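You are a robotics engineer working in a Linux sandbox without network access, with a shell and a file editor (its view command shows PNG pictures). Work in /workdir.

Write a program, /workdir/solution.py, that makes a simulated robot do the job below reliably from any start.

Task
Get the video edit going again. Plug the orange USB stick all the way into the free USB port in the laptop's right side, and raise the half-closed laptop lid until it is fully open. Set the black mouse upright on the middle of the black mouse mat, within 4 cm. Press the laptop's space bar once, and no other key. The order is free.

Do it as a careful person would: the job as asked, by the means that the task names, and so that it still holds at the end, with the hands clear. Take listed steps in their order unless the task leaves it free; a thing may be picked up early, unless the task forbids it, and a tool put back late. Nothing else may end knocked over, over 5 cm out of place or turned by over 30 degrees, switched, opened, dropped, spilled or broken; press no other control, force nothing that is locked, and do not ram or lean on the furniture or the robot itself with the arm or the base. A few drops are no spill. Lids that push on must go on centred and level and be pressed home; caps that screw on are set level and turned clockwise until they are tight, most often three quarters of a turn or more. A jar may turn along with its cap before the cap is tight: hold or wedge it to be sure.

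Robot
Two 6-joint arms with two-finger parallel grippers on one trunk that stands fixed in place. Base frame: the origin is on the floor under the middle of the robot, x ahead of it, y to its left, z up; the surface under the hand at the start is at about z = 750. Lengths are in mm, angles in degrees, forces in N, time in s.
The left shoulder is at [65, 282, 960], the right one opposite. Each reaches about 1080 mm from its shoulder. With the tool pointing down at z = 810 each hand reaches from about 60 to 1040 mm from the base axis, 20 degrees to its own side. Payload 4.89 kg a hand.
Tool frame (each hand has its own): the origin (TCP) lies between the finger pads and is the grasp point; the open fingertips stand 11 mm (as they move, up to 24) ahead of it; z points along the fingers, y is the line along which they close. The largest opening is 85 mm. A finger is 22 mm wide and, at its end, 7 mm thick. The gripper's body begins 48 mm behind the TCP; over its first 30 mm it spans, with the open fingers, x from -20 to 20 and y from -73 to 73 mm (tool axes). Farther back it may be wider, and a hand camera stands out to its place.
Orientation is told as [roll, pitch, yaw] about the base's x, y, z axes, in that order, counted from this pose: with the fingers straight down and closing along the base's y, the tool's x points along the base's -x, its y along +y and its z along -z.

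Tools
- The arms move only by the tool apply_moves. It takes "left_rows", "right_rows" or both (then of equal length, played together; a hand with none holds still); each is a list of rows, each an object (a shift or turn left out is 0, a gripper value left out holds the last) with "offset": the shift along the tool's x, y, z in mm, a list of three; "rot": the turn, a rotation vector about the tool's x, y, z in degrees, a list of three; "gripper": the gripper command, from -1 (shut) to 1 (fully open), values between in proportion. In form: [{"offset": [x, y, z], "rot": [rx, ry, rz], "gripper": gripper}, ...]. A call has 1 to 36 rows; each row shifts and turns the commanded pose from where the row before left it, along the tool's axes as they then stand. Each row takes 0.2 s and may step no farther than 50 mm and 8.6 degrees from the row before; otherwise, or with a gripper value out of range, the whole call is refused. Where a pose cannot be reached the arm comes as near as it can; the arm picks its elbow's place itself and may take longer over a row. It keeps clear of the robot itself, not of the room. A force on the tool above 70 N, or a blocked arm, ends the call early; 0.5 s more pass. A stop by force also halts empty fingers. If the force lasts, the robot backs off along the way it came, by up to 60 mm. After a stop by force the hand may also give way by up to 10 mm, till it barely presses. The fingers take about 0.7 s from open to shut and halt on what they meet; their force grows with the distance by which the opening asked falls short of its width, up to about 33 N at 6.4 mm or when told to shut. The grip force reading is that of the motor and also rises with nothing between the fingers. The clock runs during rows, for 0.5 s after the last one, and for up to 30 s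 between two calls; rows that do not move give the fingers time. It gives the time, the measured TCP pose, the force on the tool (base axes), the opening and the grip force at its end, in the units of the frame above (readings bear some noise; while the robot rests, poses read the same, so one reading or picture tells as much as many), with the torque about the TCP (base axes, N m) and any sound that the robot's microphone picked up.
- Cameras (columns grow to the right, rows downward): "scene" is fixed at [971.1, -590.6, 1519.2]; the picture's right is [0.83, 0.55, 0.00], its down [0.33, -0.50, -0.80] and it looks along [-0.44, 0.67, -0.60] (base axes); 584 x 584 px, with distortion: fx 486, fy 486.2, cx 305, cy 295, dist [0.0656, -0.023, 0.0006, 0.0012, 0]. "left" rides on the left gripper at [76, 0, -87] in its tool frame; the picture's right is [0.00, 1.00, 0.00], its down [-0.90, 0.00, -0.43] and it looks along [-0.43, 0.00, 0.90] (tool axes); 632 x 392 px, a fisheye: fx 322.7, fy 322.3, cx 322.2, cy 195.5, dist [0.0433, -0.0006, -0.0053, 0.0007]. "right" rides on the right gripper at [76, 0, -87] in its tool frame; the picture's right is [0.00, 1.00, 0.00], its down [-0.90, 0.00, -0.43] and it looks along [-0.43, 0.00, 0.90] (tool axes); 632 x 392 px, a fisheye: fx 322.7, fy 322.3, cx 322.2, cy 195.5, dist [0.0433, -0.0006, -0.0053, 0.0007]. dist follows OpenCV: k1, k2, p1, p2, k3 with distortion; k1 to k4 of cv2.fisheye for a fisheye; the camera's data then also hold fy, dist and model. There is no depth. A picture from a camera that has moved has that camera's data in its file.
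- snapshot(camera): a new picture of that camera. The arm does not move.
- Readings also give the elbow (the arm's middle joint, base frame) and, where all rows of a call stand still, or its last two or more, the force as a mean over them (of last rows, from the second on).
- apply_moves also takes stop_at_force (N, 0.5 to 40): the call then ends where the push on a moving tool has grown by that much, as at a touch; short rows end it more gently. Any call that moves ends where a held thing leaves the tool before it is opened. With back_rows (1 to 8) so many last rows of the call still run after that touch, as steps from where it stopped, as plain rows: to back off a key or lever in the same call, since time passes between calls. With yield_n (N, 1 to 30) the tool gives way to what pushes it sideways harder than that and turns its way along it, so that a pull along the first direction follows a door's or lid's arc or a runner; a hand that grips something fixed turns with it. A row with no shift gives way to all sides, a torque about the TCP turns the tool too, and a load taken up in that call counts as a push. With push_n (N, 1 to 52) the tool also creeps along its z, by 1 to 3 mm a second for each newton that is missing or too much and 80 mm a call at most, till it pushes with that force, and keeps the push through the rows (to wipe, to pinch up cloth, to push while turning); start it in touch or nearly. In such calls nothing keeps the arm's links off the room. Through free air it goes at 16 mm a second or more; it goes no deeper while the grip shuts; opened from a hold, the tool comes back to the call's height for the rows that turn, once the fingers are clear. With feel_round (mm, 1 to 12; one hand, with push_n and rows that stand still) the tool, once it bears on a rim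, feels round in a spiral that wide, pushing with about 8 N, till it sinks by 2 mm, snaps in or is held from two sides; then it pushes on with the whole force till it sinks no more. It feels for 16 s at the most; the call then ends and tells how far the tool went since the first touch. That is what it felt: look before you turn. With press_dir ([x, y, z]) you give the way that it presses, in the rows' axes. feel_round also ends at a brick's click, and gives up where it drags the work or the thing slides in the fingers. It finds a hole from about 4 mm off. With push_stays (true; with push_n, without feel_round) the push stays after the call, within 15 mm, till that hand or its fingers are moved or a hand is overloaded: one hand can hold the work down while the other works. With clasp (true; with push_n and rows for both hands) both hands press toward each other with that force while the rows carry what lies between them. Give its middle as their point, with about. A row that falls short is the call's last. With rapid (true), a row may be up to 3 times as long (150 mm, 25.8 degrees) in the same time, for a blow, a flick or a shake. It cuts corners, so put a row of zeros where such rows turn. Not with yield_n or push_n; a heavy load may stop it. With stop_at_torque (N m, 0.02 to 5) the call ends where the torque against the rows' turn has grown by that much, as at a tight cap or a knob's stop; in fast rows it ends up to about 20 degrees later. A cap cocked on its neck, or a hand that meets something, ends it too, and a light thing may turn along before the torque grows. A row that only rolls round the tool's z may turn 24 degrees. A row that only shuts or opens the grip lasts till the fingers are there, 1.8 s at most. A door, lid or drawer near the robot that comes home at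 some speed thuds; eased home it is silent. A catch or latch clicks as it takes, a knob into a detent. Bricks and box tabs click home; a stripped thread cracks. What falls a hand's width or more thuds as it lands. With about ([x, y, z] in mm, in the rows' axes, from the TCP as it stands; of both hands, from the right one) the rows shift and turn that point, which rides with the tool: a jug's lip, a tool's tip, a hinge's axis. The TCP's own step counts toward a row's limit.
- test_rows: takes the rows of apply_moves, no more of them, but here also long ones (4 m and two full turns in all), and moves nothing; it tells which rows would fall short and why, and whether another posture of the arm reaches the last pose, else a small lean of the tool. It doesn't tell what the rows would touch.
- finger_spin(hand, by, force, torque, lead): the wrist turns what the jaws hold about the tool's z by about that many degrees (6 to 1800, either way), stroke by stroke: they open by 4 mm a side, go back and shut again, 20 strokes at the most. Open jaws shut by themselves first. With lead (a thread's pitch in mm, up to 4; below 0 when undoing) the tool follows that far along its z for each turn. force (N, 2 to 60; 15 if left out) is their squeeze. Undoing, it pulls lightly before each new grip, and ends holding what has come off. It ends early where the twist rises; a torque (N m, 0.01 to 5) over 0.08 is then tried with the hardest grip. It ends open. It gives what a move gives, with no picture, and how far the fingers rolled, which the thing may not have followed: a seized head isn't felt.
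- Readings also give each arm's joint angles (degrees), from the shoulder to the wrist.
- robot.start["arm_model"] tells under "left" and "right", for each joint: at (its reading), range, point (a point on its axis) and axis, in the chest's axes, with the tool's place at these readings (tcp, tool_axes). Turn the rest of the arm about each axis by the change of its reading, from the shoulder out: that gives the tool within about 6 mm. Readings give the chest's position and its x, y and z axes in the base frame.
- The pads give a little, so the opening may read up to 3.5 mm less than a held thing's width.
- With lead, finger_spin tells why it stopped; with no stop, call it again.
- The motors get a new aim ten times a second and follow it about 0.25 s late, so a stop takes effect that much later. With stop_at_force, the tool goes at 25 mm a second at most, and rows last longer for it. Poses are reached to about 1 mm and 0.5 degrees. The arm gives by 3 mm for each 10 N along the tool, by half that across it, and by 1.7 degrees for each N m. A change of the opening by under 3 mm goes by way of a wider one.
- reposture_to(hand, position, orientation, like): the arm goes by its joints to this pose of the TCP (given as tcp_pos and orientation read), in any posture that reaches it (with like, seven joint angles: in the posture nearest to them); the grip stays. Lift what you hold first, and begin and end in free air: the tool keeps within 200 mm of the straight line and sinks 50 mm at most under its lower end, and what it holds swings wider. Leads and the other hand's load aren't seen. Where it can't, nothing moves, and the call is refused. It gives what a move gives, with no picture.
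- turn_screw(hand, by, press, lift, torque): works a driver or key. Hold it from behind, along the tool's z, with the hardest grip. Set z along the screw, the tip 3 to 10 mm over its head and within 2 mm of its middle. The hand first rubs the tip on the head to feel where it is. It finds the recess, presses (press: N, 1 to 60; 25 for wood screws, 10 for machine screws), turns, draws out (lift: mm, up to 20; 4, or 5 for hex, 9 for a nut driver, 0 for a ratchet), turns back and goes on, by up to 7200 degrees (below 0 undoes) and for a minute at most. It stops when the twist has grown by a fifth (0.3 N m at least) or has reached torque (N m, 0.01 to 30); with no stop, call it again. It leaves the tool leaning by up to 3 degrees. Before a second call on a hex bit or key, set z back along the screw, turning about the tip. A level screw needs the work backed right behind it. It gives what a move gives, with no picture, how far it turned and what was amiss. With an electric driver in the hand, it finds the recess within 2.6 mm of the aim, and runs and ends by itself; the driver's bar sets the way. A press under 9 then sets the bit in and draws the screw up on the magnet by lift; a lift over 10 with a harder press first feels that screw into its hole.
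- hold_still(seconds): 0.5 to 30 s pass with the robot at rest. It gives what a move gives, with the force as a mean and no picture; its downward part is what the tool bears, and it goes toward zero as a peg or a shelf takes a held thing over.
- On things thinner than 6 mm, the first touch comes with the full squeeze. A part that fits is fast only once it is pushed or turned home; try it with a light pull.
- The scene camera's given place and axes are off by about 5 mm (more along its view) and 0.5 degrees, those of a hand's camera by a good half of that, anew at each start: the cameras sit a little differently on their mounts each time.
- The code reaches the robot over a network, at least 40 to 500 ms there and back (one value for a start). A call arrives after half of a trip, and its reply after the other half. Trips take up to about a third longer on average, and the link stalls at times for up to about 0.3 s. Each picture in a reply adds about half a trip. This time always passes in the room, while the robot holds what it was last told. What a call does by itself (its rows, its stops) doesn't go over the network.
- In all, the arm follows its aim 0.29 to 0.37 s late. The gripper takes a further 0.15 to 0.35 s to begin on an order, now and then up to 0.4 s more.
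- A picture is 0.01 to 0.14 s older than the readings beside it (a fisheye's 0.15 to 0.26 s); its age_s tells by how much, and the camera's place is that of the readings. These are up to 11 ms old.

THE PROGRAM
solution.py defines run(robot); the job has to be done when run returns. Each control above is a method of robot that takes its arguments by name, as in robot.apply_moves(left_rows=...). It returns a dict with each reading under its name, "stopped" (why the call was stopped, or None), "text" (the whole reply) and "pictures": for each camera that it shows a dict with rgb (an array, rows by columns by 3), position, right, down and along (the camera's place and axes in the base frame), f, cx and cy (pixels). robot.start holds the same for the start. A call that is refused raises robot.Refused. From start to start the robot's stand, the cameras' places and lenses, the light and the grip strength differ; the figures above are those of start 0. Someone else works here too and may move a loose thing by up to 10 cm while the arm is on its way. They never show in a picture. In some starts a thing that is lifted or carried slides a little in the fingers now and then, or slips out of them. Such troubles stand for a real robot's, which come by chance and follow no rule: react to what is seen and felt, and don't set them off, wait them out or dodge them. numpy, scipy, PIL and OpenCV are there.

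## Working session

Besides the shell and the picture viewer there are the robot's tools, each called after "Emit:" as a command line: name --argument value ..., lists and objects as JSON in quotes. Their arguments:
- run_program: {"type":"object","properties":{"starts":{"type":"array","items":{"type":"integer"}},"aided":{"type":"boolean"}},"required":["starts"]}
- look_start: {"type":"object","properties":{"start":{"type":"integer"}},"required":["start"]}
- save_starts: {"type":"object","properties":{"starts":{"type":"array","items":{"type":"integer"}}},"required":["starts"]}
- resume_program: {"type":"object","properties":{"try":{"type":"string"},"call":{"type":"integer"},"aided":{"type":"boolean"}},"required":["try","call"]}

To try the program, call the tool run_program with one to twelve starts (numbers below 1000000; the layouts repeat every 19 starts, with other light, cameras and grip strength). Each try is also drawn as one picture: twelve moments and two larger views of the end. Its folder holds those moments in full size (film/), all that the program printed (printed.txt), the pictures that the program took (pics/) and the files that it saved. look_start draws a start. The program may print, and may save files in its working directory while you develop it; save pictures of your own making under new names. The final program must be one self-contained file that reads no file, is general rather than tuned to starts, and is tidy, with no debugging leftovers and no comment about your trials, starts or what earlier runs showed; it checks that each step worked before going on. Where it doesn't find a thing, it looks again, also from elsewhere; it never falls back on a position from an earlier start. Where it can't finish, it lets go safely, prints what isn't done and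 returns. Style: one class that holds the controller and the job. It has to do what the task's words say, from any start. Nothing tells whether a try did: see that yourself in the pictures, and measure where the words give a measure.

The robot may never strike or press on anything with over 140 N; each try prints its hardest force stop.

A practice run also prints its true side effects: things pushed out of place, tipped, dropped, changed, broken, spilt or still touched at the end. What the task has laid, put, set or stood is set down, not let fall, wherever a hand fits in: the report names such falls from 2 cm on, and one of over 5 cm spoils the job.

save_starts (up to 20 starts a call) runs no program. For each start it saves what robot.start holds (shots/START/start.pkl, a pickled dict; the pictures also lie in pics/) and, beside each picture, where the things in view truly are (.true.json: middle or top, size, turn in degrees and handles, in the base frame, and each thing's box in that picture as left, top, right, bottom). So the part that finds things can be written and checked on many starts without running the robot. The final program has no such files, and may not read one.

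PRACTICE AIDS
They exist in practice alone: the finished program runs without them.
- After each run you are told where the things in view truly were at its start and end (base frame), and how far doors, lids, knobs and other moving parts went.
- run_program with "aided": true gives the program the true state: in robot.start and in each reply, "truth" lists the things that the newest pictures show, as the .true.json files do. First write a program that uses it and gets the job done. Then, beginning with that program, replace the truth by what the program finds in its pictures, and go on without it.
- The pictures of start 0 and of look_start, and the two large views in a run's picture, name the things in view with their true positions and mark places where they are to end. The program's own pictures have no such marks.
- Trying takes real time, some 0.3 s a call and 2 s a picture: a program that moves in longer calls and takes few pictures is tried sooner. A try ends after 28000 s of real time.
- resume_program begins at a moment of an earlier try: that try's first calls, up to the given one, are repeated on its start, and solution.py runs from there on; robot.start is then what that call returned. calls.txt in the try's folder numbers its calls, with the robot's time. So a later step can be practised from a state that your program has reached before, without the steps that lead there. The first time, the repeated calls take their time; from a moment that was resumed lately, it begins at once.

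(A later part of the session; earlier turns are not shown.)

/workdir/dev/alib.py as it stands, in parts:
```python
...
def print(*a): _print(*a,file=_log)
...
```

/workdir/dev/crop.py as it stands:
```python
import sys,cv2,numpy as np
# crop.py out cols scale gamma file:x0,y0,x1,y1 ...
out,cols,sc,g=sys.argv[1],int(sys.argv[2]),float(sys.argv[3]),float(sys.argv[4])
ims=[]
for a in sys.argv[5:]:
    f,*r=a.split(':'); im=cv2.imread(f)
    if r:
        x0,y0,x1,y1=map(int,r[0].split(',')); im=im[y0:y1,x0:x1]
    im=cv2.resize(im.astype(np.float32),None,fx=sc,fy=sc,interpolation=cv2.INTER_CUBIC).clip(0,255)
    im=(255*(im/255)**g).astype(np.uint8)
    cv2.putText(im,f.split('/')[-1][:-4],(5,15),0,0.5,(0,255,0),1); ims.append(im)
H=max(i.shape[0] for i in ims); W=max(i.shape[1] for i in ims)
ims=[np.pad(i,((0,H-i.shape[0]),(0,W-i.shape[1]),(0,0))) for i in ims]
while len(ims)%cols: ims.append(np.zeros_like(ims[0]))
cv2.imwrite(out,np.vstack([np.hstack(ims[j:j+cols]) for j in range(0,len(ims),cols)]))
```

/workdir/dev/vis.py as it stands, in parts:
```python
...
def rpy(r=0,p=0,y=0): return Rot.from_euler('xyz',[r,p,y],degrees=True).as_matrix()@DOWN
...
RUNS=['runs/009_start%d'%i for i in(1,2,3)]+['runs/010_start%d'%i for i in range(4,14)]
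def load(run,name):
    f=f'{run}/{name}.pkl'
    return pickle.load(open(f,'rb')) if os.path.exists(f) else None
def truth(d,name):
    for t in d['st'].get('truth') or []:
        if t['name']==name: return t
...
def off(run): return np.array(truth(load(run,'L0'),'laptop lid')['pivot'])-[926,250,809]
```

Emit:
resume_program --try "010_start10" --call 45 --aided true

```text
start 10: the program ran to its end; ended at 171 s after 66 calls; force stops 0; side effects: laptop is still touched; stick is still touched; picture: runs/025_start10/film.png
truly, at the start (base frame, mm): usb stick middle [537.0, -100.0, 754.0], turned 90.0 degrees; laptop lid middle [777.0, 200.0, 850.0], turned to 30.0 degrees (shut 0.0, open 108.0); computer mouse middle [435.0, -250.0, 761.0], turned -90.0 degrees; mouse mat top [701.0, -149.0, 753.0], turned -99.0 degrees; main mouse button middle [465.0, -236.0, 775.0], slid to -0.0 (shut 0.0, open 1.0); scroll wheel middle [467.0, -250.0, 775.0], turned to -0.0 degrees (shut 0.0, open 360.0); menu mouse button middle [465.0, -265.0, 774.0], slid to -0.0 (shut 0.0, open 1.0); mouse battery cover middle [411.0, -250.0, 775.0], turned -90.0 degrees; flask lid middle [550.0, -520.0, 922.0], turned -90.0 degrees; monitor screen middle [863.0, -381.0, 970.0], turned to -0.1 degrees (shut 0.0, open 20.0)
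truly, at the end (base frame, mm): usb stick middle [776.0, -18.0, 785.0], turned 0.0 degrees; right usb port middle [777.0, 26.0, 787.0], turned 0.0 degrees; laptop lid middle [943.0, 199.0, 893.0], turned to 135.0 degrees (shut 0.0, open 108.0); computer mouse middle [435.0, -250.0, 761.0], turned -90.0 degrees; mouse mat top [701.0, -149.0, 753.0], turned -99.0 degrees; space bar middle [760.0, 207.0, 788.0], slid to -0.0 (shut 0.0, open 1.0); function key middle [760.0, 307.0, 788.0], slid to -0.0 (shut 0.0, open 1.0); control key middle [760.0, 328.0, 788.0], slid to -0.0 (shut 0.0, open 1.0); menu key middle [760.0, 288.0, 788.0], slid to -0.0 (shut 0.0, open 1.0); alt key middle [760.0, 270.0, 788.0], slid to -0.0 (shut 0.0, open 1.0); shift key middle [779.0, 318.0, 792.0], slid to -0.0 (shut 0.0, open 1.0); letter z key middle [779.0, 288.0, 792.0], slid to -0.0 (shut 0.0, open 1.0); letter x key middle [779.0, 270.0, 792.0], slid to -0.0 (shut 0.0, open 1.0); end key middle [763.0, 70.0, 789.0], slid to -0.0 (shut 0.0, open 1.0); right arrow key middle [755.0, 70.0, 787.0], slid to -0.0 (shut 0.0, open 1.0); caps lock key middle [797.0, 323.0, 795.0], slid to -0.0 (shut 0.0, open 1.0)
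truly, parts that move: laptop lid turns from 0 (shut) to 108 (open) degrees: 30 at the start, 30 to 135 on the way, 135 at the end; main mouse button slides from 0 (shut) to 1 (open) mm: -0 at the start, -0 to -0 on the way, -0 at the end; scroll wheel turns from 0 (shut) to 360 (open) degrees: -0 at the start, -0 to -0 on the way, -0 at the end; menu mouse button slides from 0 (shut) to 1 (open) mm: -0 at the start, -0 to -0 on the way, -0 at the end; monitor screen turns from 0 (shut) to 20 (open) degrees: -0.1 at the start, -0.1 to -0.1 on the way, -0.1 at the end; space bar slides from 0 (shut) to 1 (open) mm: -0 at the start, -0 to 1.1 on the way, -0 at the end; letter b key slides from 0 (shut) to 1 (open) mm: -0 at the start, -0 to -0 on the way, -0 at the end; letter n key slides from 0 (shut) to 1 (open) mm: -0 at the start, -0 to -0 on the way, -0 at the end
(3, 0) [ 3.99 -3.84 -0.45] [ 3.86 -0.45 -0.72] [-0. -2.  0.] False 17.2
(-3, 0) [-2.69 -3.96  0.48] [-2.67 -0.56  0.58] [ 1. -2.  0.] False 16.6
(0, 2) [-0.36 -3.78  1.98] [0.88 8.28 1.14] [ 1. -0. -1.] True 16.6
(0, -2) [-0.5  -4.71 -1.66] [-0.58 -0.33 -2.25] [ 0. -2. -1.] False 16.6
(2, 0) [ 1.99 -4.08  0.17] [ 2.26 -0.24  0.36] [-0. -1. -1.] False 16.6
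(-2, 0) [-1.46 -3.76  0.3 ] [-1.49 -0.29  1.08] [ 0. -2.  1.] False 16.6
(0, 1) [-0.35 -4.71  1.56] [0.37 6.53 1.07] [ 1.  5. -1.] False 16.6
(0, -1) [-0.31 -3.75 -0.61] [-0.28 -0.42 -1.21] [ 0. -1. -1.] False 16.6
(1, 0) [ 0.62 -3.93  0.09] [1.1  0.   0.77] [ 0. -2.  0.] False 16.6
(-1, 0) [-1.51 -3.57  0.32] [-1.23 -0.11  0.2 ] [ 1. -1. -0.] False 16.6
(0, 0) [ 0.19 -4.35  0.1 ] [0.83 6.76 0.36] [2. 4. 0.] False 16.6
(0, 0) [-0.13 -3.46  0.16] [1.12 6.08 0.17] [ 2.  3. -0.] False 16.6
(1, 1) [ 0.72 -3.64  1.3 ] [0.94 5.83 0.65] [-1.  0. -1.] False 16.6
(-1, -1) [-1.01 -4.17 -1.08] [-1.41  0.12 -0.66] [ 0. -2. -0.] False 16.6
[826.  32. 785.]
```

```bash
cd /workdir
python - <<'EOF'
import pickle,numpy as np,sys
s=pickle.load(open('shots/0/start.pkl','rb'))
for j in s['arm_model']['right']['joints'] if 'joints' in s['arm_model']['right'] else s['arm_model']['right']: print(j['at'],j['range']) if isinstance(j,dict) else print(j)
print([l for l in s['text'].split('\n') if 'allow' in l], list(s['pictures']))
print([(i,pickle.load(open(f'shots/{i}/start.pkl','rb'))['left_tcp_pos'],pickle.load(open(f'shots/{i}/start.pkl','rb'))['right_tcp_pos']) for i in range(0,19,3)])
sys.path.insert(0,'dev')
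from vis import *
for n in('R0','S00','J0','M00'): d=load(RUNS[4],n); print(n,d['st']['right_joint angles'],[l for l in d['st']['text'].split('\n') if 'allow' in l])
EOF
grep -h "in hand" runs/010_start{4,5,8,9}/log.txt | grep -E "^[GHIJK]" | cut -c1-110; python dev/crop.py dev/v.png 4 0.6 0.8 runs/010_start{4,5,6,7}/Z.png
```

```text
at
range
point
axis
slides
tcp
tool_axes
[] ['scene', 'right', 'left']
[(0, [473.9, 299.8, 1185.9], [462.6, -105.0, 1210.5]), (3, [457.1, 324.4, 1219.2], [453.7, -137.8, 1231.2]), (6, [473.0, 300.9, 1251.9], [462.8, -104.8, 1193.4]), (9, [467.5, 309.0, 1219.1], [459.1, -118.1, 1219.4]), (12, [474.0, 299.5, 1267.1], [372.8, -108.0, 1252.0]), (15, [479.3, 290.8, 1185.2], [371.3, -113.1, 1244.1]), (18, [418.9, 222.3, 1257.3], [525.5, -194.5, 1193.5])]
R0 [16.9, 9.7, 0.0, 85.5, 95.1, 90.0, 16.9] []
S00 [24.7, 27.8, 0.0, 103.6, 131.5, 90.1, -155.2] []
J0 [25.1, 54.6, 0.0, 63.0, 128.6, 95.3, -65.3] []
M00 [11.8, 1.1, 0.0, 127.7, 128.9, 89.2, 11.9] []
G0 62.8 usb stick in hand [-7.9  -0.16 22.4 ] world [537.0, -99.0, 754.0] 90.0 90 w 17.0
H0 64.1 usb stick in hand [-7.8   0.38 21.9 ] world [536.0, -101.0, 770.0] 90.0 90 w 17.0
I0 68.1 usb stick in hand [-8.22 -0.09 24.88] world [777.0, -28.0, 787.0] 0.0 88 w 17.0
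J0 72.6 usb stick in hand [-8.22  0.1  24.33] world [776.0, -7.0, 785.0] 0.0 88 w 17.0
K0 82.9 usb stick in hand [ 5.13  0.83 53.4 ] world [784.0, 1.0, 755.0] -7.0 85 w 0.2
G0 62.6 usb stick in hand [-6.1   0.08 21.6 ] world [537.0, -50.0, 754.0] 90.0 90 w 16.5
H0 63.8 usb stick in hand [-5.4   0.48 21.2 ] world [538.0, -50.0, 773.0] 90.0 90 w 16.5
I0 67.7 usb stick in hand [-5.76  0.15 23.6 ] world [777.0, 19.0, 788.0] 0.0 88 w 16.5
J0 72.0 usb stick in hand [-6.16 -0.34 23.9 ] world [777.0, 42.0, 784.0] 0.0 88 w 16.5
K0 95.6 usb stick in hand [-5.37 -0.12 24.28] world [783.0, 57.0, 789.0] 0.0 86 w 17.3
G0 60.5 usb stick in hand [-20.72 -84.19  22.03] world [524.0, 35.0, 754.0] 84.0 90 w 0.0
G1 70.5 usb stick in hand [-7.07 -0.19 21.96] world [524.0, 36.0, 754.0] 83.0 90 w 17.3
H1 71.9 usb stick in hand [-6.81  0.39 21.67] world [524.0, 34.0, 770.0] 83.0 90 w 17.3
I1 76.0 usb stick in hand [-6.42 -0.49 23.83] world [777.0, 20.0, 786.0] 0.0 88 w 16.7
J1 78.5 usb stick in hand [-7.22  0.1  23.71] world [777.0, 42.0, 785.0] 0.0 88 w 16.7
K1 93.8 usb stick in hand [-6.27  0.45 24.66] world [779.0, 55.0, 790.0] 0.0 83 w 16.9
G0 62.4 usb stick in hand [-6.6  0.2 21.4] world [587.0, -50.0, 754.0] 90.0 90 w 17.4
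H0 63.7 usb stick in hand [-5.8   0.15 21.4 ] world [589.0, -50.0, 772.0] 90.0 90 w 17.4
I0 67.8 usb stick in hand [-6.61  0.13 20.72] world [824.0, 21.0, 788.0] 0.0 90 w 17.4
J0 72.6 usb stick in hand [-6.12 -0.16 20.79] world [827.0, 41.0, 788.0] 0.0 90 w 17.4
K0 91.1 usb stick in hand [-4.06  0.35 21.24] world [825.0, 56.0, 787.0] -1.0 91 w 17.4
```

View /workdir/dev/v.png

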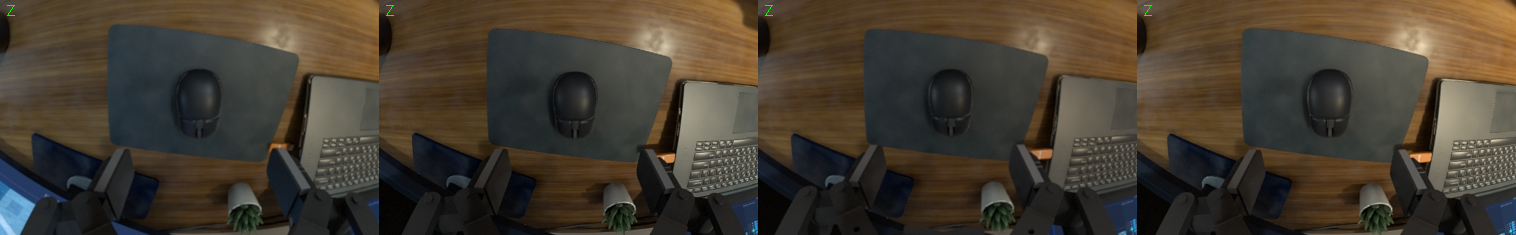

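```bash
cd /workdir; python -c "
import pickle
s=pickle.load(open('shots/0/start.pkl','rb')); print(s['arm_model']['right']['range'])"
cat > dev/job.py <<'EOF'
"""Opens the laptop, plugs in the USB stick, sets the mouse on its mat and presses the space bar.

Things are found by fitting their outlines to the hand cameras' pictures; heights are found by touch.
Lengths are in mm and angles in degrees. A pose on the desk is (x, y, heading).
"""
import itertools

import cv2
import numpy as np
from scipy.spatial.transform import Rotation

X, Y, Z = np.eye(3)
DESK_Z = 750.0
LEFT, RIGHT = "left", "right"


def turn(axis, degrees):
    return Rotation.from_rotvec(np.multiply(axis, degrees), degrees=True).as_matrix()


def tool_axes(yaw=0.0, lean=0.0):
    """Fingers down, then leaned away from the camera's side and turned about the vertical."""
    return turn(Z, yaw) @ np.diag([-1.0, 1.0, -1.0]) @ turn(Y, -lean)


def tip_reach(opening):
    """How far the fingertips stand ahead of the TCP."""
    return np.interp(opening, [0, 17, 30, 42.5, 66, 85], [24, 24.2, 23.6, 22.2, 17.5, 11.2])


def grid(*axes):
    return np.array(list(itertools.product(*axes)), float)


def edge(a, b, out, weight=(0, 0, 0), spacing=10, depth=0):
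    """Samples of an edge: point, outward direction, step down to the lower rim, expected colour step."""
    a, b = np.array(a, float), np.array(b, float)
    count = max(1, round(np.linalg.norm(b - a) / spacing))
    return np.array([[a + (b - a) * (i + 0.5) / count, out, -depth * Z, weight] for i in range(count)], float)


# The laptop. Deck coordinates: from the middle of the deck toward the hinge, to the left, and up from it.
DECK_AXES = turn(Y, -12)
DECK_HEIGHT = 40.3
DECK_FRONT, DECK_SIDE = -118.0, 178.5
HINGE = (113.4, 0, -5)
USB_PORT = (11.5, -178.5, -5.2)
SPACE_BAR = (-5.6, 7, 0)
PALM_REST = (-65, 115, 0)
LID_HOOK_RADIUS = 213.0
LID_OPEN_ANGLE = 120.0

# The stick. Its origin is the middle of the orange body, and the plug points along +x.
STICK_BODY, STICK_TIP, STICK_THICKNESS, PLUG_DEPTH = 20.75, 30.25, 8.0, 9.0
STICK_WIDTHS, MOUSE_WIDTHS = (13, 21), (55, 74)
CARRY_HEIGHT = 16.0

# Weights of the step from inside to outside an edge in the maps (warmth, orange, brightness).
GREY_ON_WOOD = (4.0, 0, 0)
BLACK = (2.5, 0, 1.5)
ORANGE = (-3.0, -1.0, 0)
BODY_TO_PLUG = (-3.0, 0, 0.3)
METAL = (2.5, 0, -0.7)


def deck_outline(back):
    outline = np.concatenate(
        [edge((DECK_FRONT, -165, 0), (DECK_FRONT, 165, 0), -X, GREY_ON_WOOD, 8, 12)]
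        + [edge((-104, s * DECK_SIDE, 0), (back, s * DECK_SIDE, 0), s * Y, GREY_ON_WOOD, 6, 12) for s in (-1, 1)])
    outline[:, :3] = outline[:, :3] @ DECK_AXES.T
    outline[:, 0, 2] += DECK_HEIGHT
    return outline


def mat_outline():
    return np.concatenate(
        [edge((s * 100, -125, 3), (s * 100, 125, 3), s * X, GREY_ON_WOOD, 16) for s in (-1, 1)]
        + [edge((-85, s * 140, 3), (85, s * 140, 3), s * Y, GREY_ON_WOOD, 16) for s in (-1, 1)])


def mouse_outline():
    angles = np.linspace(0, 2 * np.pi, 37)
    circle = np.stack([np.cos(angles), np.sin(angles), np.ones_like(angles)], 1)
    rim = np.sign(circle) * np.abs(circle) ** 0.8 * [53, 33, 17]
    return np.concatenate(
        [edge(a, b, np.cross(b - a, Z) / np.linalg.norm(b - a), BLACK, 20, 8) for a, b in zip(rim, rim[1:])])


def stick_outline(plug=True):
    parts = [edge((-STICK_BODY, -6, 7), (-STICK_BODY, 6, 7), -X, ORANGE, 2, 4)]
    parts += [edge((-18, s * 8.3, 7), (18, s * 8.3, 7), s * Y, ORANGE, 4.5, 4) for s in (-1, 1)]
    parts += [edge((STICK_BODY, -5, 7.5), (STICK_BODY, 5, 7.5), X, BODY_TO_PLUG, 1.2)]
    if plug:
        parts += [edge((STICK_TIP, -5, 6.2), (STICK_TIP, 5, 6.2), X, METAL, 2.5, 4)]
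        parts += [edge((23, s * 6, 6.2), (29, s * 6, 6.2), s * Y, METAL, 2, 4) for s in (-1, 1)]
    return np.concatenate(parts)


def finger_outline(opening):
    z, parts = tip_reach(opening), []
    for s in (-1, 1):
        y = s * opening / 2
        parts += [edge((11, y + s, z), (11, y + 6 * s, z), Z, spacing=0.6),
                  edge((8, y, z), (-8, y, z), -s * Y, spacing=2),
                  edge((-11, y, z - 4), (-11, y, z - 32), -s * Y, spacing=3)]
    return np.concatenate(parts)


def project(view, points):
    local = (points - view["position"]) @ view["axes"]
    off_axis = np.hypot(local[..., 0], local[..., 1]) + 1e-9
    angle = np.arctan2(off_axis, local[..., 2])
    radius = angle * np.polyval([*view["dist"][::-1], 1], np.minimum(angle, 1.3) ** 2)
    return local[..., :2] * (radius / off_axis)[..., None] * view["focal"] + view["centre"]


def sample(view, layer, points):
    pixels = project(view, points).astype(np.float32)
    return cv2.remap(view[layer], pixels, None, cv2.INTER_LINEAR, borderValue=(np.nan,) * 3)


def make_view(picture, tcp, tool, opening, mount_shift):
    """A picture with its camera and its colour maps; what the fingers hide is nan in the maps."""
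    rgb = cv2.GaussianBlur(picture["rgb"].astype(np.float32), (0, 0), 0.7)
    red, green, blue = cv2.split(rgb + 5)
    maps = np.log(np.dstack([red / green, np.maximum(red - green, 0) + 10, green + blue + 10]))
    view = dict(rgb=rgb, maps=maps, tcp=tcp, tool=tool, opening=opening, dist=picture["dist"],
                position=picture["position"] + tool @ mount_shift,
                axes=np.array([picture[name] for name in ("right", "down", "along")]).T,
                focal=np.array([picture["f"], picture["fy"]]), centre=np.array([picture["cx"], picture["cy"]]))
    inner, tip = opening / 2 - 1, tip_reach(opening) + 1
    profile = [(inner, tip), (inner + 14, tip), (inner + 28, tip - 35), (75, -55), (inner, -55)]
    for s in (-1, 1):
        finger = np.array([(x, s * y, z) for x in (-12, 12) for y, z in profile])
        hull = cv2.convexHull(project(view, tcp + finger @ tool.T).astype(np.int32))
        cv2.fillConvexPoly(maps, hull, (np.nan,) * 3)
    return view


def support(views, outline, poses, reach):
    """For each pose and edge sample, how well the colours `reach` to both sides fit (-1 to 1; nan if hidden)."""
    axes = turn(Z, poses[:, 2:]).transpose(0, 2, 1)
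    upper, out, down = (outline[:, i] @ axes for i in range(3))
    upper = upper + (poses * [1, 1, 0] + DESK_Z * Z)[:, None]
    result = []
    for view in views:
        facing = ((view["position"] - upper) * out).sum(-1, keepdims=True) > 0
        rim = upper + down * facing
        step = sample(view, "maps", rim + reach * out) - sample(view, "maps", rim - reach * out)
        result.append(np.tanh((step * outline[:, 3]).sum(-1)))
    return np.concatenate(result, 1)


def climb(score, start, scale, reaches):
    """Maximises score(trials, reach) over three parameters, on ever finer grids."""
    best, around = np.array(start, float), grid(*[range(-2, 3)] * 3) * scale
    for reach in reaches:
        for step in (0.6 * reach, 0.2 * reach):
            trials = best + around * step
            best = trials[np.argmax(score(trials, reach))]
    return best


def fit(views, outline, guesses, reaches):
    """The best pose of an outline near the guesses, with its mean support and the share of it in sight."""
    def total(poses, reach):
        return np.nansum(support(views, outline, poses, reach), 1)

    guesses = np.atleast_2d(guesses).astype(float)
    scores = np.concatenate([total(guesses[i:i + 4000], reaches[0]) for i in range(0, len(guesses), 4000)])
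    scale = np.array([1, 1, np.degrees(1 / np.linalg.norm(outline[:, 0, :2], axis=1).max())])
    found = []
    while len(found) < 8 and np.isfinite(scores.max()):
        guess = guesses[np.argmax(scores)]
        found.append(climb(total, guess, scale, reaches))
        scores[(np.abs(guesses - guess) < 3 * reaches[0] * scale).all(1)] = -np.inf
    checks = support(views, outline, np.array(found), 2 * reaches[-1])
    best = np.argmax(np.nansum(checks, 1))
    seen = np.isfinite(checks[best])
    return found[best], np.nansum(checks[best]) / max(seen.sum(), 1), seen.mean()


def mount_error(views):
    """The further shift of the camera, in tool axes, that puts the fingers where the pictures show them."""
    def total(shifts, reach):
        result = 0
        for view in views:
            outline = finger_outline(view["opening"])
            rim = view["tcp"] + (outline[:, 0] - shifts[:, None]) @ view["tool"].T
            out = reach * outline[:, 1] @ view["tool"].T
            step = sample(view, "rgb", rim + out) - sample(view, "rgb", rim - out)
            result = result + np.nansum(np.tanh(np.linalg.norm(step, axis=-1) / 60), 1)
        return result

    trials = grid(*[np.arange(-9.8, 9.9, 0.7)] * 3)
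    scores = total(trials, 0.7) - 0.02 * (trials ** 2).sum(1)
    return climb(total, trials[np.argmax(scores)], 1, (0.5, 0.4))


def find_stick(view):
    """Tries the outline in all headings wherever the desk shows a small orange spot."""
    xs, ys = (np.arange(c - 330, c + 330, 3.0) for c in view["tcp"][:2])
    spots = grid(xs, ys, [DESK_Z + 7]).reshape(len(xs), len(ys), 3)
    colour = sample(view, "maps", spots) @ -np.array(ORANGE)
    colour = cv2.GaussianBlur(np.nan_to_num(colour, nan=np.nanmin(colour)), (0, 0), 1)
    peaks = cv2.morphologyEx(colour, cv2.MORPH_TOPHAT, np.ones((11, 11)))
    places = spots.reshape(-1, 3)[np.argsort(-peaks.ravel())[:900], :2]
    guesses = [(x, y, heading) for x, y in places for heading in range(0, 360, 12)]
    return fit([view], stick_outline(), guesses, (3, 2, 1))


def find_mouse(view):
    x, y = view["tcp"][:2]
    guesses = grid(np.arange(x - 250, x + 300, 10), np.arange(y - 300, y + 300, 10), range(-90, 90, 15))
    return fit([view], mouse_outline(), guesses, (8, 4, 2))


def find_mat(view):
    x, y = view["tcp"][:2]
    guesses = grid(np.arange(x - 200, x + 450, 16), np.arange(y - 350, y + 350, 16), range(-90, 90, 10))
    return fit([view], mat_outline(), guesses, (14, 7, 3))


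def find_laptop(view):
    x, y = view["tcp"][:2]
    guesses = grid(np.arange(x, x + 500, 10), np.arange(y - 300, y + 300, 10), range(-30, 31, 5))
    return fit([view], deck_outline(-20), guesses, (8, 4, 2, 1.2))
EOF
cat > dev/tv.py <<'EOF'
from vis import *
import time
from job import *
def V(r,nm,shift=np.zeros(3)):
    d=load(r,nm); h='left' if nm[0]=='L' else 'right'; st=d['st']
    return make_view(d['pic'],np.array(st[h+'_tcp_pos']),rpy(*st[h+'_orientation']),st[h+'_gripper_width'],shift),d
EOF
cat > dev/t.py <<'EOF'
from tv import *
S=pickle.load(open('dev/shift.pkl','rb'))
E={}
for r in RUNS:
    O=off(r); sl,sr=S[r]; t=time.time()
    lap=np.array([814+O[0],250+O[1],0])
    def rec(k,res,tr):
        e=res[0]-tr; e[2]=(e[2]+90)%180-90 if k[0] in 'mM' else (e[2]+180)%360-180
        E.setdefault(k,[]).append([*e,res[1],res[2],int(r.split('start')[1])])
    v0=V(r,'L0',sl)[0]
    a=find_laptop(v0); rec('L0',a,lap)
    rec('L01',fit([v0,V(r,'L1',sl)[0]],deck_outline(-20),a[0],(4,2,1.2)),lap)
    rec('L3',fit([V(r,'L3',sl)[0]],deck_outline(20),a[0],(4,2,1)),lap)
    for nm in('R0','Z'):
        if load(r,nm): rec('mat'+nm,find_mat(V(r,nm,sr)[0]),[751+O[0],-99+O[1],-9])
    for nm in('R0','M00','N0','Z'):
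        if load(r,nm) is None: continue
        v,d=V(r,nm,sr); T=truth(d,'computer mouse')
        if T: rec('Mouse'+nm,find_mouse(v),[*T['centre'][:2],T['yaw']+90])
    for nm in('R0','S00','T0','S10','T1'):
        if load(r,nm) is None: continue
        v,d=V(r,nm,sr); T=truth(d,'usb stick')
        if T is None: continue
        h=np.radians(T['yaw']+90)
        rec('stick'+nm[0],find_stick(v),[*(T['centre'][:2]-4.75*np.array([np.cos(h),np.sin(h)])),T['yaw']+90])
    for nm in('M00','Z','L0','R3'):
        if load(r,nm): E.setdefault('nostick'+nm,[]).append([0,0,0,*find_stick(V(r,nm,sr)[0])[1:],0])
    for nm in('R3','L3'):
        if load(r,nm): E.setdefault('nomouse'+nm,[]).append([0,0,0,*find_mouse(V(r,nm,sr)[0])[1:],0])
for k,e in E.items():
    e=np.array(e); m=np.median(e,0); ok=np.abs(e-m)[:,:3].max(1)<8; g=e[ok]
    print('%-10s'%k,len(e),'med',m[:3],'std',g[:,:3].std(0),'q %.2f-%.2f'%(g[:,3].min(),g[:,3].max()),'seen %.2f'%g[:,4].min(),'BAD' if not ok.all() else '',*np.round(e[~ok],2))
EOF
time python dev/t.py
```

```text
[[-170.0, 170.0], [-95.0, 112.0], [0.0, 0.0], [2.0, 164.0], [-66.0, 273.0], [-170.0, 170.0], [-175.0, 175.0]]
L0         13 med [ 0.28 -0.94  0.09] std [2.72 1.18 0.5 ] q 0.71-0.84 seen 1.00 
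L01        13 med [ 0.44 -1.16  0.  ] std [1.38 0.91 0.38] q 0.69-0.83 seen 1.00 
L3         13 med [ 0.02 -0.6   0.12] std [0.51 0.83 0.18] q 0.76-0.86 seen 1.00 
matR0      13 med [-1.5 -0.7  0.5] std [1.51 1.14 0.19] q 0.93-0.95 seen 0.91 
matZ       13 med [-1.5  -0.4   0.58] std [0.99 0.85 0.37] q 0.91-0.93 seen 0.91 
MouseR0    13 med [0.9  2.1  5.71] std [1.16 0.97 1.64] q 0.59-0.71 seen 0.58 BAD [429.1  -26.3   64.95   0.58   0.69   1.  ] [306.4    6.8   83.06   0.39   1.     2.  ] [308.4    6.9   80.02   0.38   1.     5.  ] [430.1  -27.4   60.18   0.51   0.78   7.  ] [310.5    4.4   83.49   0.39   1.     8.  ] [312.3    4.2   80.46   0.37   1.    11.  ]
MouseM00   13 med [-3.7  -3.4  -5.64] std [0.93 1.03 2.83] q 0.66-0.75 seen 1.00 
MouseN0    13 med [-3.8  -2.4  -1.74] std [0.81 0.71 3.4 ] q 0.61-0.75 seen 1.00 
MouseZ     13 med [-2.9  -3.3  -5.64] std [0.91 1.33 2.26] q 0.42-0.61 seen 1.00 BAD [268.2  122.9   57.65   0.59   0.83   1.  ] [268.7  121.    50.71   0.69   0.78   6.  ] [269.6  124.5   55.91   0.67   0.75  12.  ]
stickR     13 med [-0.55 -1.1  -1.13] std [1.14 1.44 2.42] q 0.60-0.71 seen 1.00 
stickS     16 med [0.15 0.57 0.38] std [1.2  0.58 0.38] q 0.84-0.87 seen 1.00 
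stickT     16 med [0.4  0.05 0.21] std [1.15 0.58 0.6 ] q 0.82-0.87 seen 0.78 BAD [ -65.62 -295.    -16.12    0.27    0.88    8.  ]
nostickM00 13 med [0. 0. 0.] std [0. 0. 0.] q 0.21-0.39 seen 0.53 
nostickZ   13 med [0. 0. 0.] std [0. 0. 0.] q 0.30-0.47 seen 0.72 
nostickL0  13 med [0. 0. 0.] std [0. 0. 0.] q 0.38-0.70 seen 0.75 
nostickR3  13 med [0. 0. 0.] std [0. 0. 0.] q 0.42-0.57 seen 0.75 
nomouseR3  13 med [0. 0. 0.] std [0. 0. 0.] q 0.51-0.67 seen 1.00 
nomouseL3  13 med [0. 0. 0.] std [0. 0. 0.] q 0.29-0.79 seen 0.44 
real	4m26.089s
user	3m46.736s
sys	0m50.096s
```

```bash
cd /workdir
cat > dev/t.py <<'EOF'
from tv import *
S=pickle.load(open('dev/shift.pkl','rb'))
def ends(v):
    xs=np.arange(-45,30,0.1); P=v['tcp']+grid(xs,np.arange(-4,4.1,1),[16.5]).reshape(len(xs),-1,3)@v['tool'].T
    rgb=sample(v,'rgb',P).mean(1); w=np.log((rgb[:,0]+5)/(rgb[:,1]+5))
    d=lambda f,k=8: np.r_[np.zeros(k),f[2*k:]-f[:-2*k],np.zeros(k)]
    j=np.argmax(d(w)*(abs(xs+22)<9)); o=np.log(np.maximum(rgb[:,0]-rgb[:,1],0)+10)
    r=np.argmax(-d(o+3*w)*(abs(xs-xs[j]-40)<6))
    # sub-sample by half level
    lo,hi=w[j-25:j-15].mean(),w[j+15:j+25].mean(); jj=np.interp((lo+hi)/2,np.maximum.accumulate(w[j-15:j+15]),xs[j-15:j+15])
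    return xs[j],jj,xs[r],hi-lo
for r in RUNS[3:]:
    k=0 if load(r,'H0') else 1; o=[]
    for nm in 'GHIJK':
        v,d=V(r,nm+str(k),S[r][1]); T=truth(d,'usb stick'); e=v['tool'].T@(T['centre']-v['tcp'])
        j,jj,re,c=ends(v); o.append('%s x%.1f z%.1f: %.1f %.1f %.1f|'%(nm,e[0],e[2],j,jj,re))
    print(r[-2:],*o)
EOF
time python dev/t.py
```

```text
t4 G x-7.9 z22.4: -20.5 -20.6 22.0| H x-7.8 z21.9: -20.3 -20.4 22.5| I x-8.2 z24.9: -17.8 -17.8 23.4| J x-8.2 z24.3: -17.8 -17.8 24.4| K x5.1 z53.4: -25.1 -25.0 19.8|
t5 G x-6.1 z21.6: -20.7 -20.6 22.4| H x-5.4 z21.2: -20.5 -20.4 22.9| I x-5.8 z23.6: -17.1 -17.2 24.4| J x-6.2 z23.9: -17.1 -17.2 25.8| K x-5.4 z24.3: -18.6 -18.5 24.1|
t6 G x-5.7 z21.5: -18.2 -18.3 23.5| H x-5.7 z21.8: -18.2 -18.3 23.2| I x-5.4 z21.7: -17.5 -17.7 24.9| J x-6.0 z21.8: -18.0 -18.1 25.4| K x-5.2 z21.8: -19.9 -19.7 20.7|
t7 G x-7.3 z21.3: -19.8 -19.7 23.4| H x-7.6 z20.4: -20.2 -20.2 22.2| I x-7.2 z20.6: -20.3 -20.3 23.3| J x-7.3 z20.4: -19.7 -19.7 16.0| K x-7.0 z20.8: -22.1 -22.1 15.9|
t8 G x-7.1 z22.0: -21.2 -21.2 21.9| H x-6.8 z21.7: -21.0 -20.9 22.5| I x-6.4 z23.8: -18.4 -18.4 23.2| J x-7.2 z23.7: -19.0 -19.1 23.5| K x-6.3 z24.7: -19.3 -19.1 22.4|
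t9 G x-6.6 z21.4: -18.5 -18.4 24.1| H x-5.8 z21.4: -18.5 -18.4 23.8| I x-6.6 z20.7: -18.6 -18.7 24.0| J x-6.1 z20.8: -18.1 -18.2 26.1| K x-4.1 z21.2: -18.6 -18.3 19.7|
10 G x-7.8 z22.0: -20.4 -20.4 22.0| H x-7.2 z22.2: -20.6 -20.6 21.9| I x-7.0 z21.4: -19.2 -19.3 23.2| J x-7.2 z21.6: -19.1 -19.3 25.6| K x-6.8 z21.7: -21.1 -21.1 16.4|
11 G x-8.0 z21.1: -23.4 -23.4 20.1| H x-7.8 z21.0: -22.8 -22.8 20.7| I x-7.0 z21.2: -22.4 -22.2 21.6| J x-7.3 z20.8: -22.4 -22.2 23.5| K x-7.6 z21.4: -24.3 -24.0 18.0|
12 G x-8.3 z21.9: -19.2 -19.1 23.3| H x-8.5 z21.9: -19.6 -19.6 23.3| I x-8.0 z21.7: -19.4 -19.5 23.4| J x-8.7 z21.7: -19.5 -19.5 26.4| K x-8.2 z22.1: -21.5 -21.3 22.9|
13 G x-6.6 z22.2: -19.8 -19.7 23.0| H x-6.1 z21.9: -19.6 -19.5 22.6| I x-5.9 z21.5: -19.2 -19.3 23.9| J x-6.1 z21.8: -19.3 -19.3 25.3| K x-5.5 z20.7: -22.5 -22.4 22.7|
real	0m2.298s
user	0m1.671s
sys	0m0.451s
```

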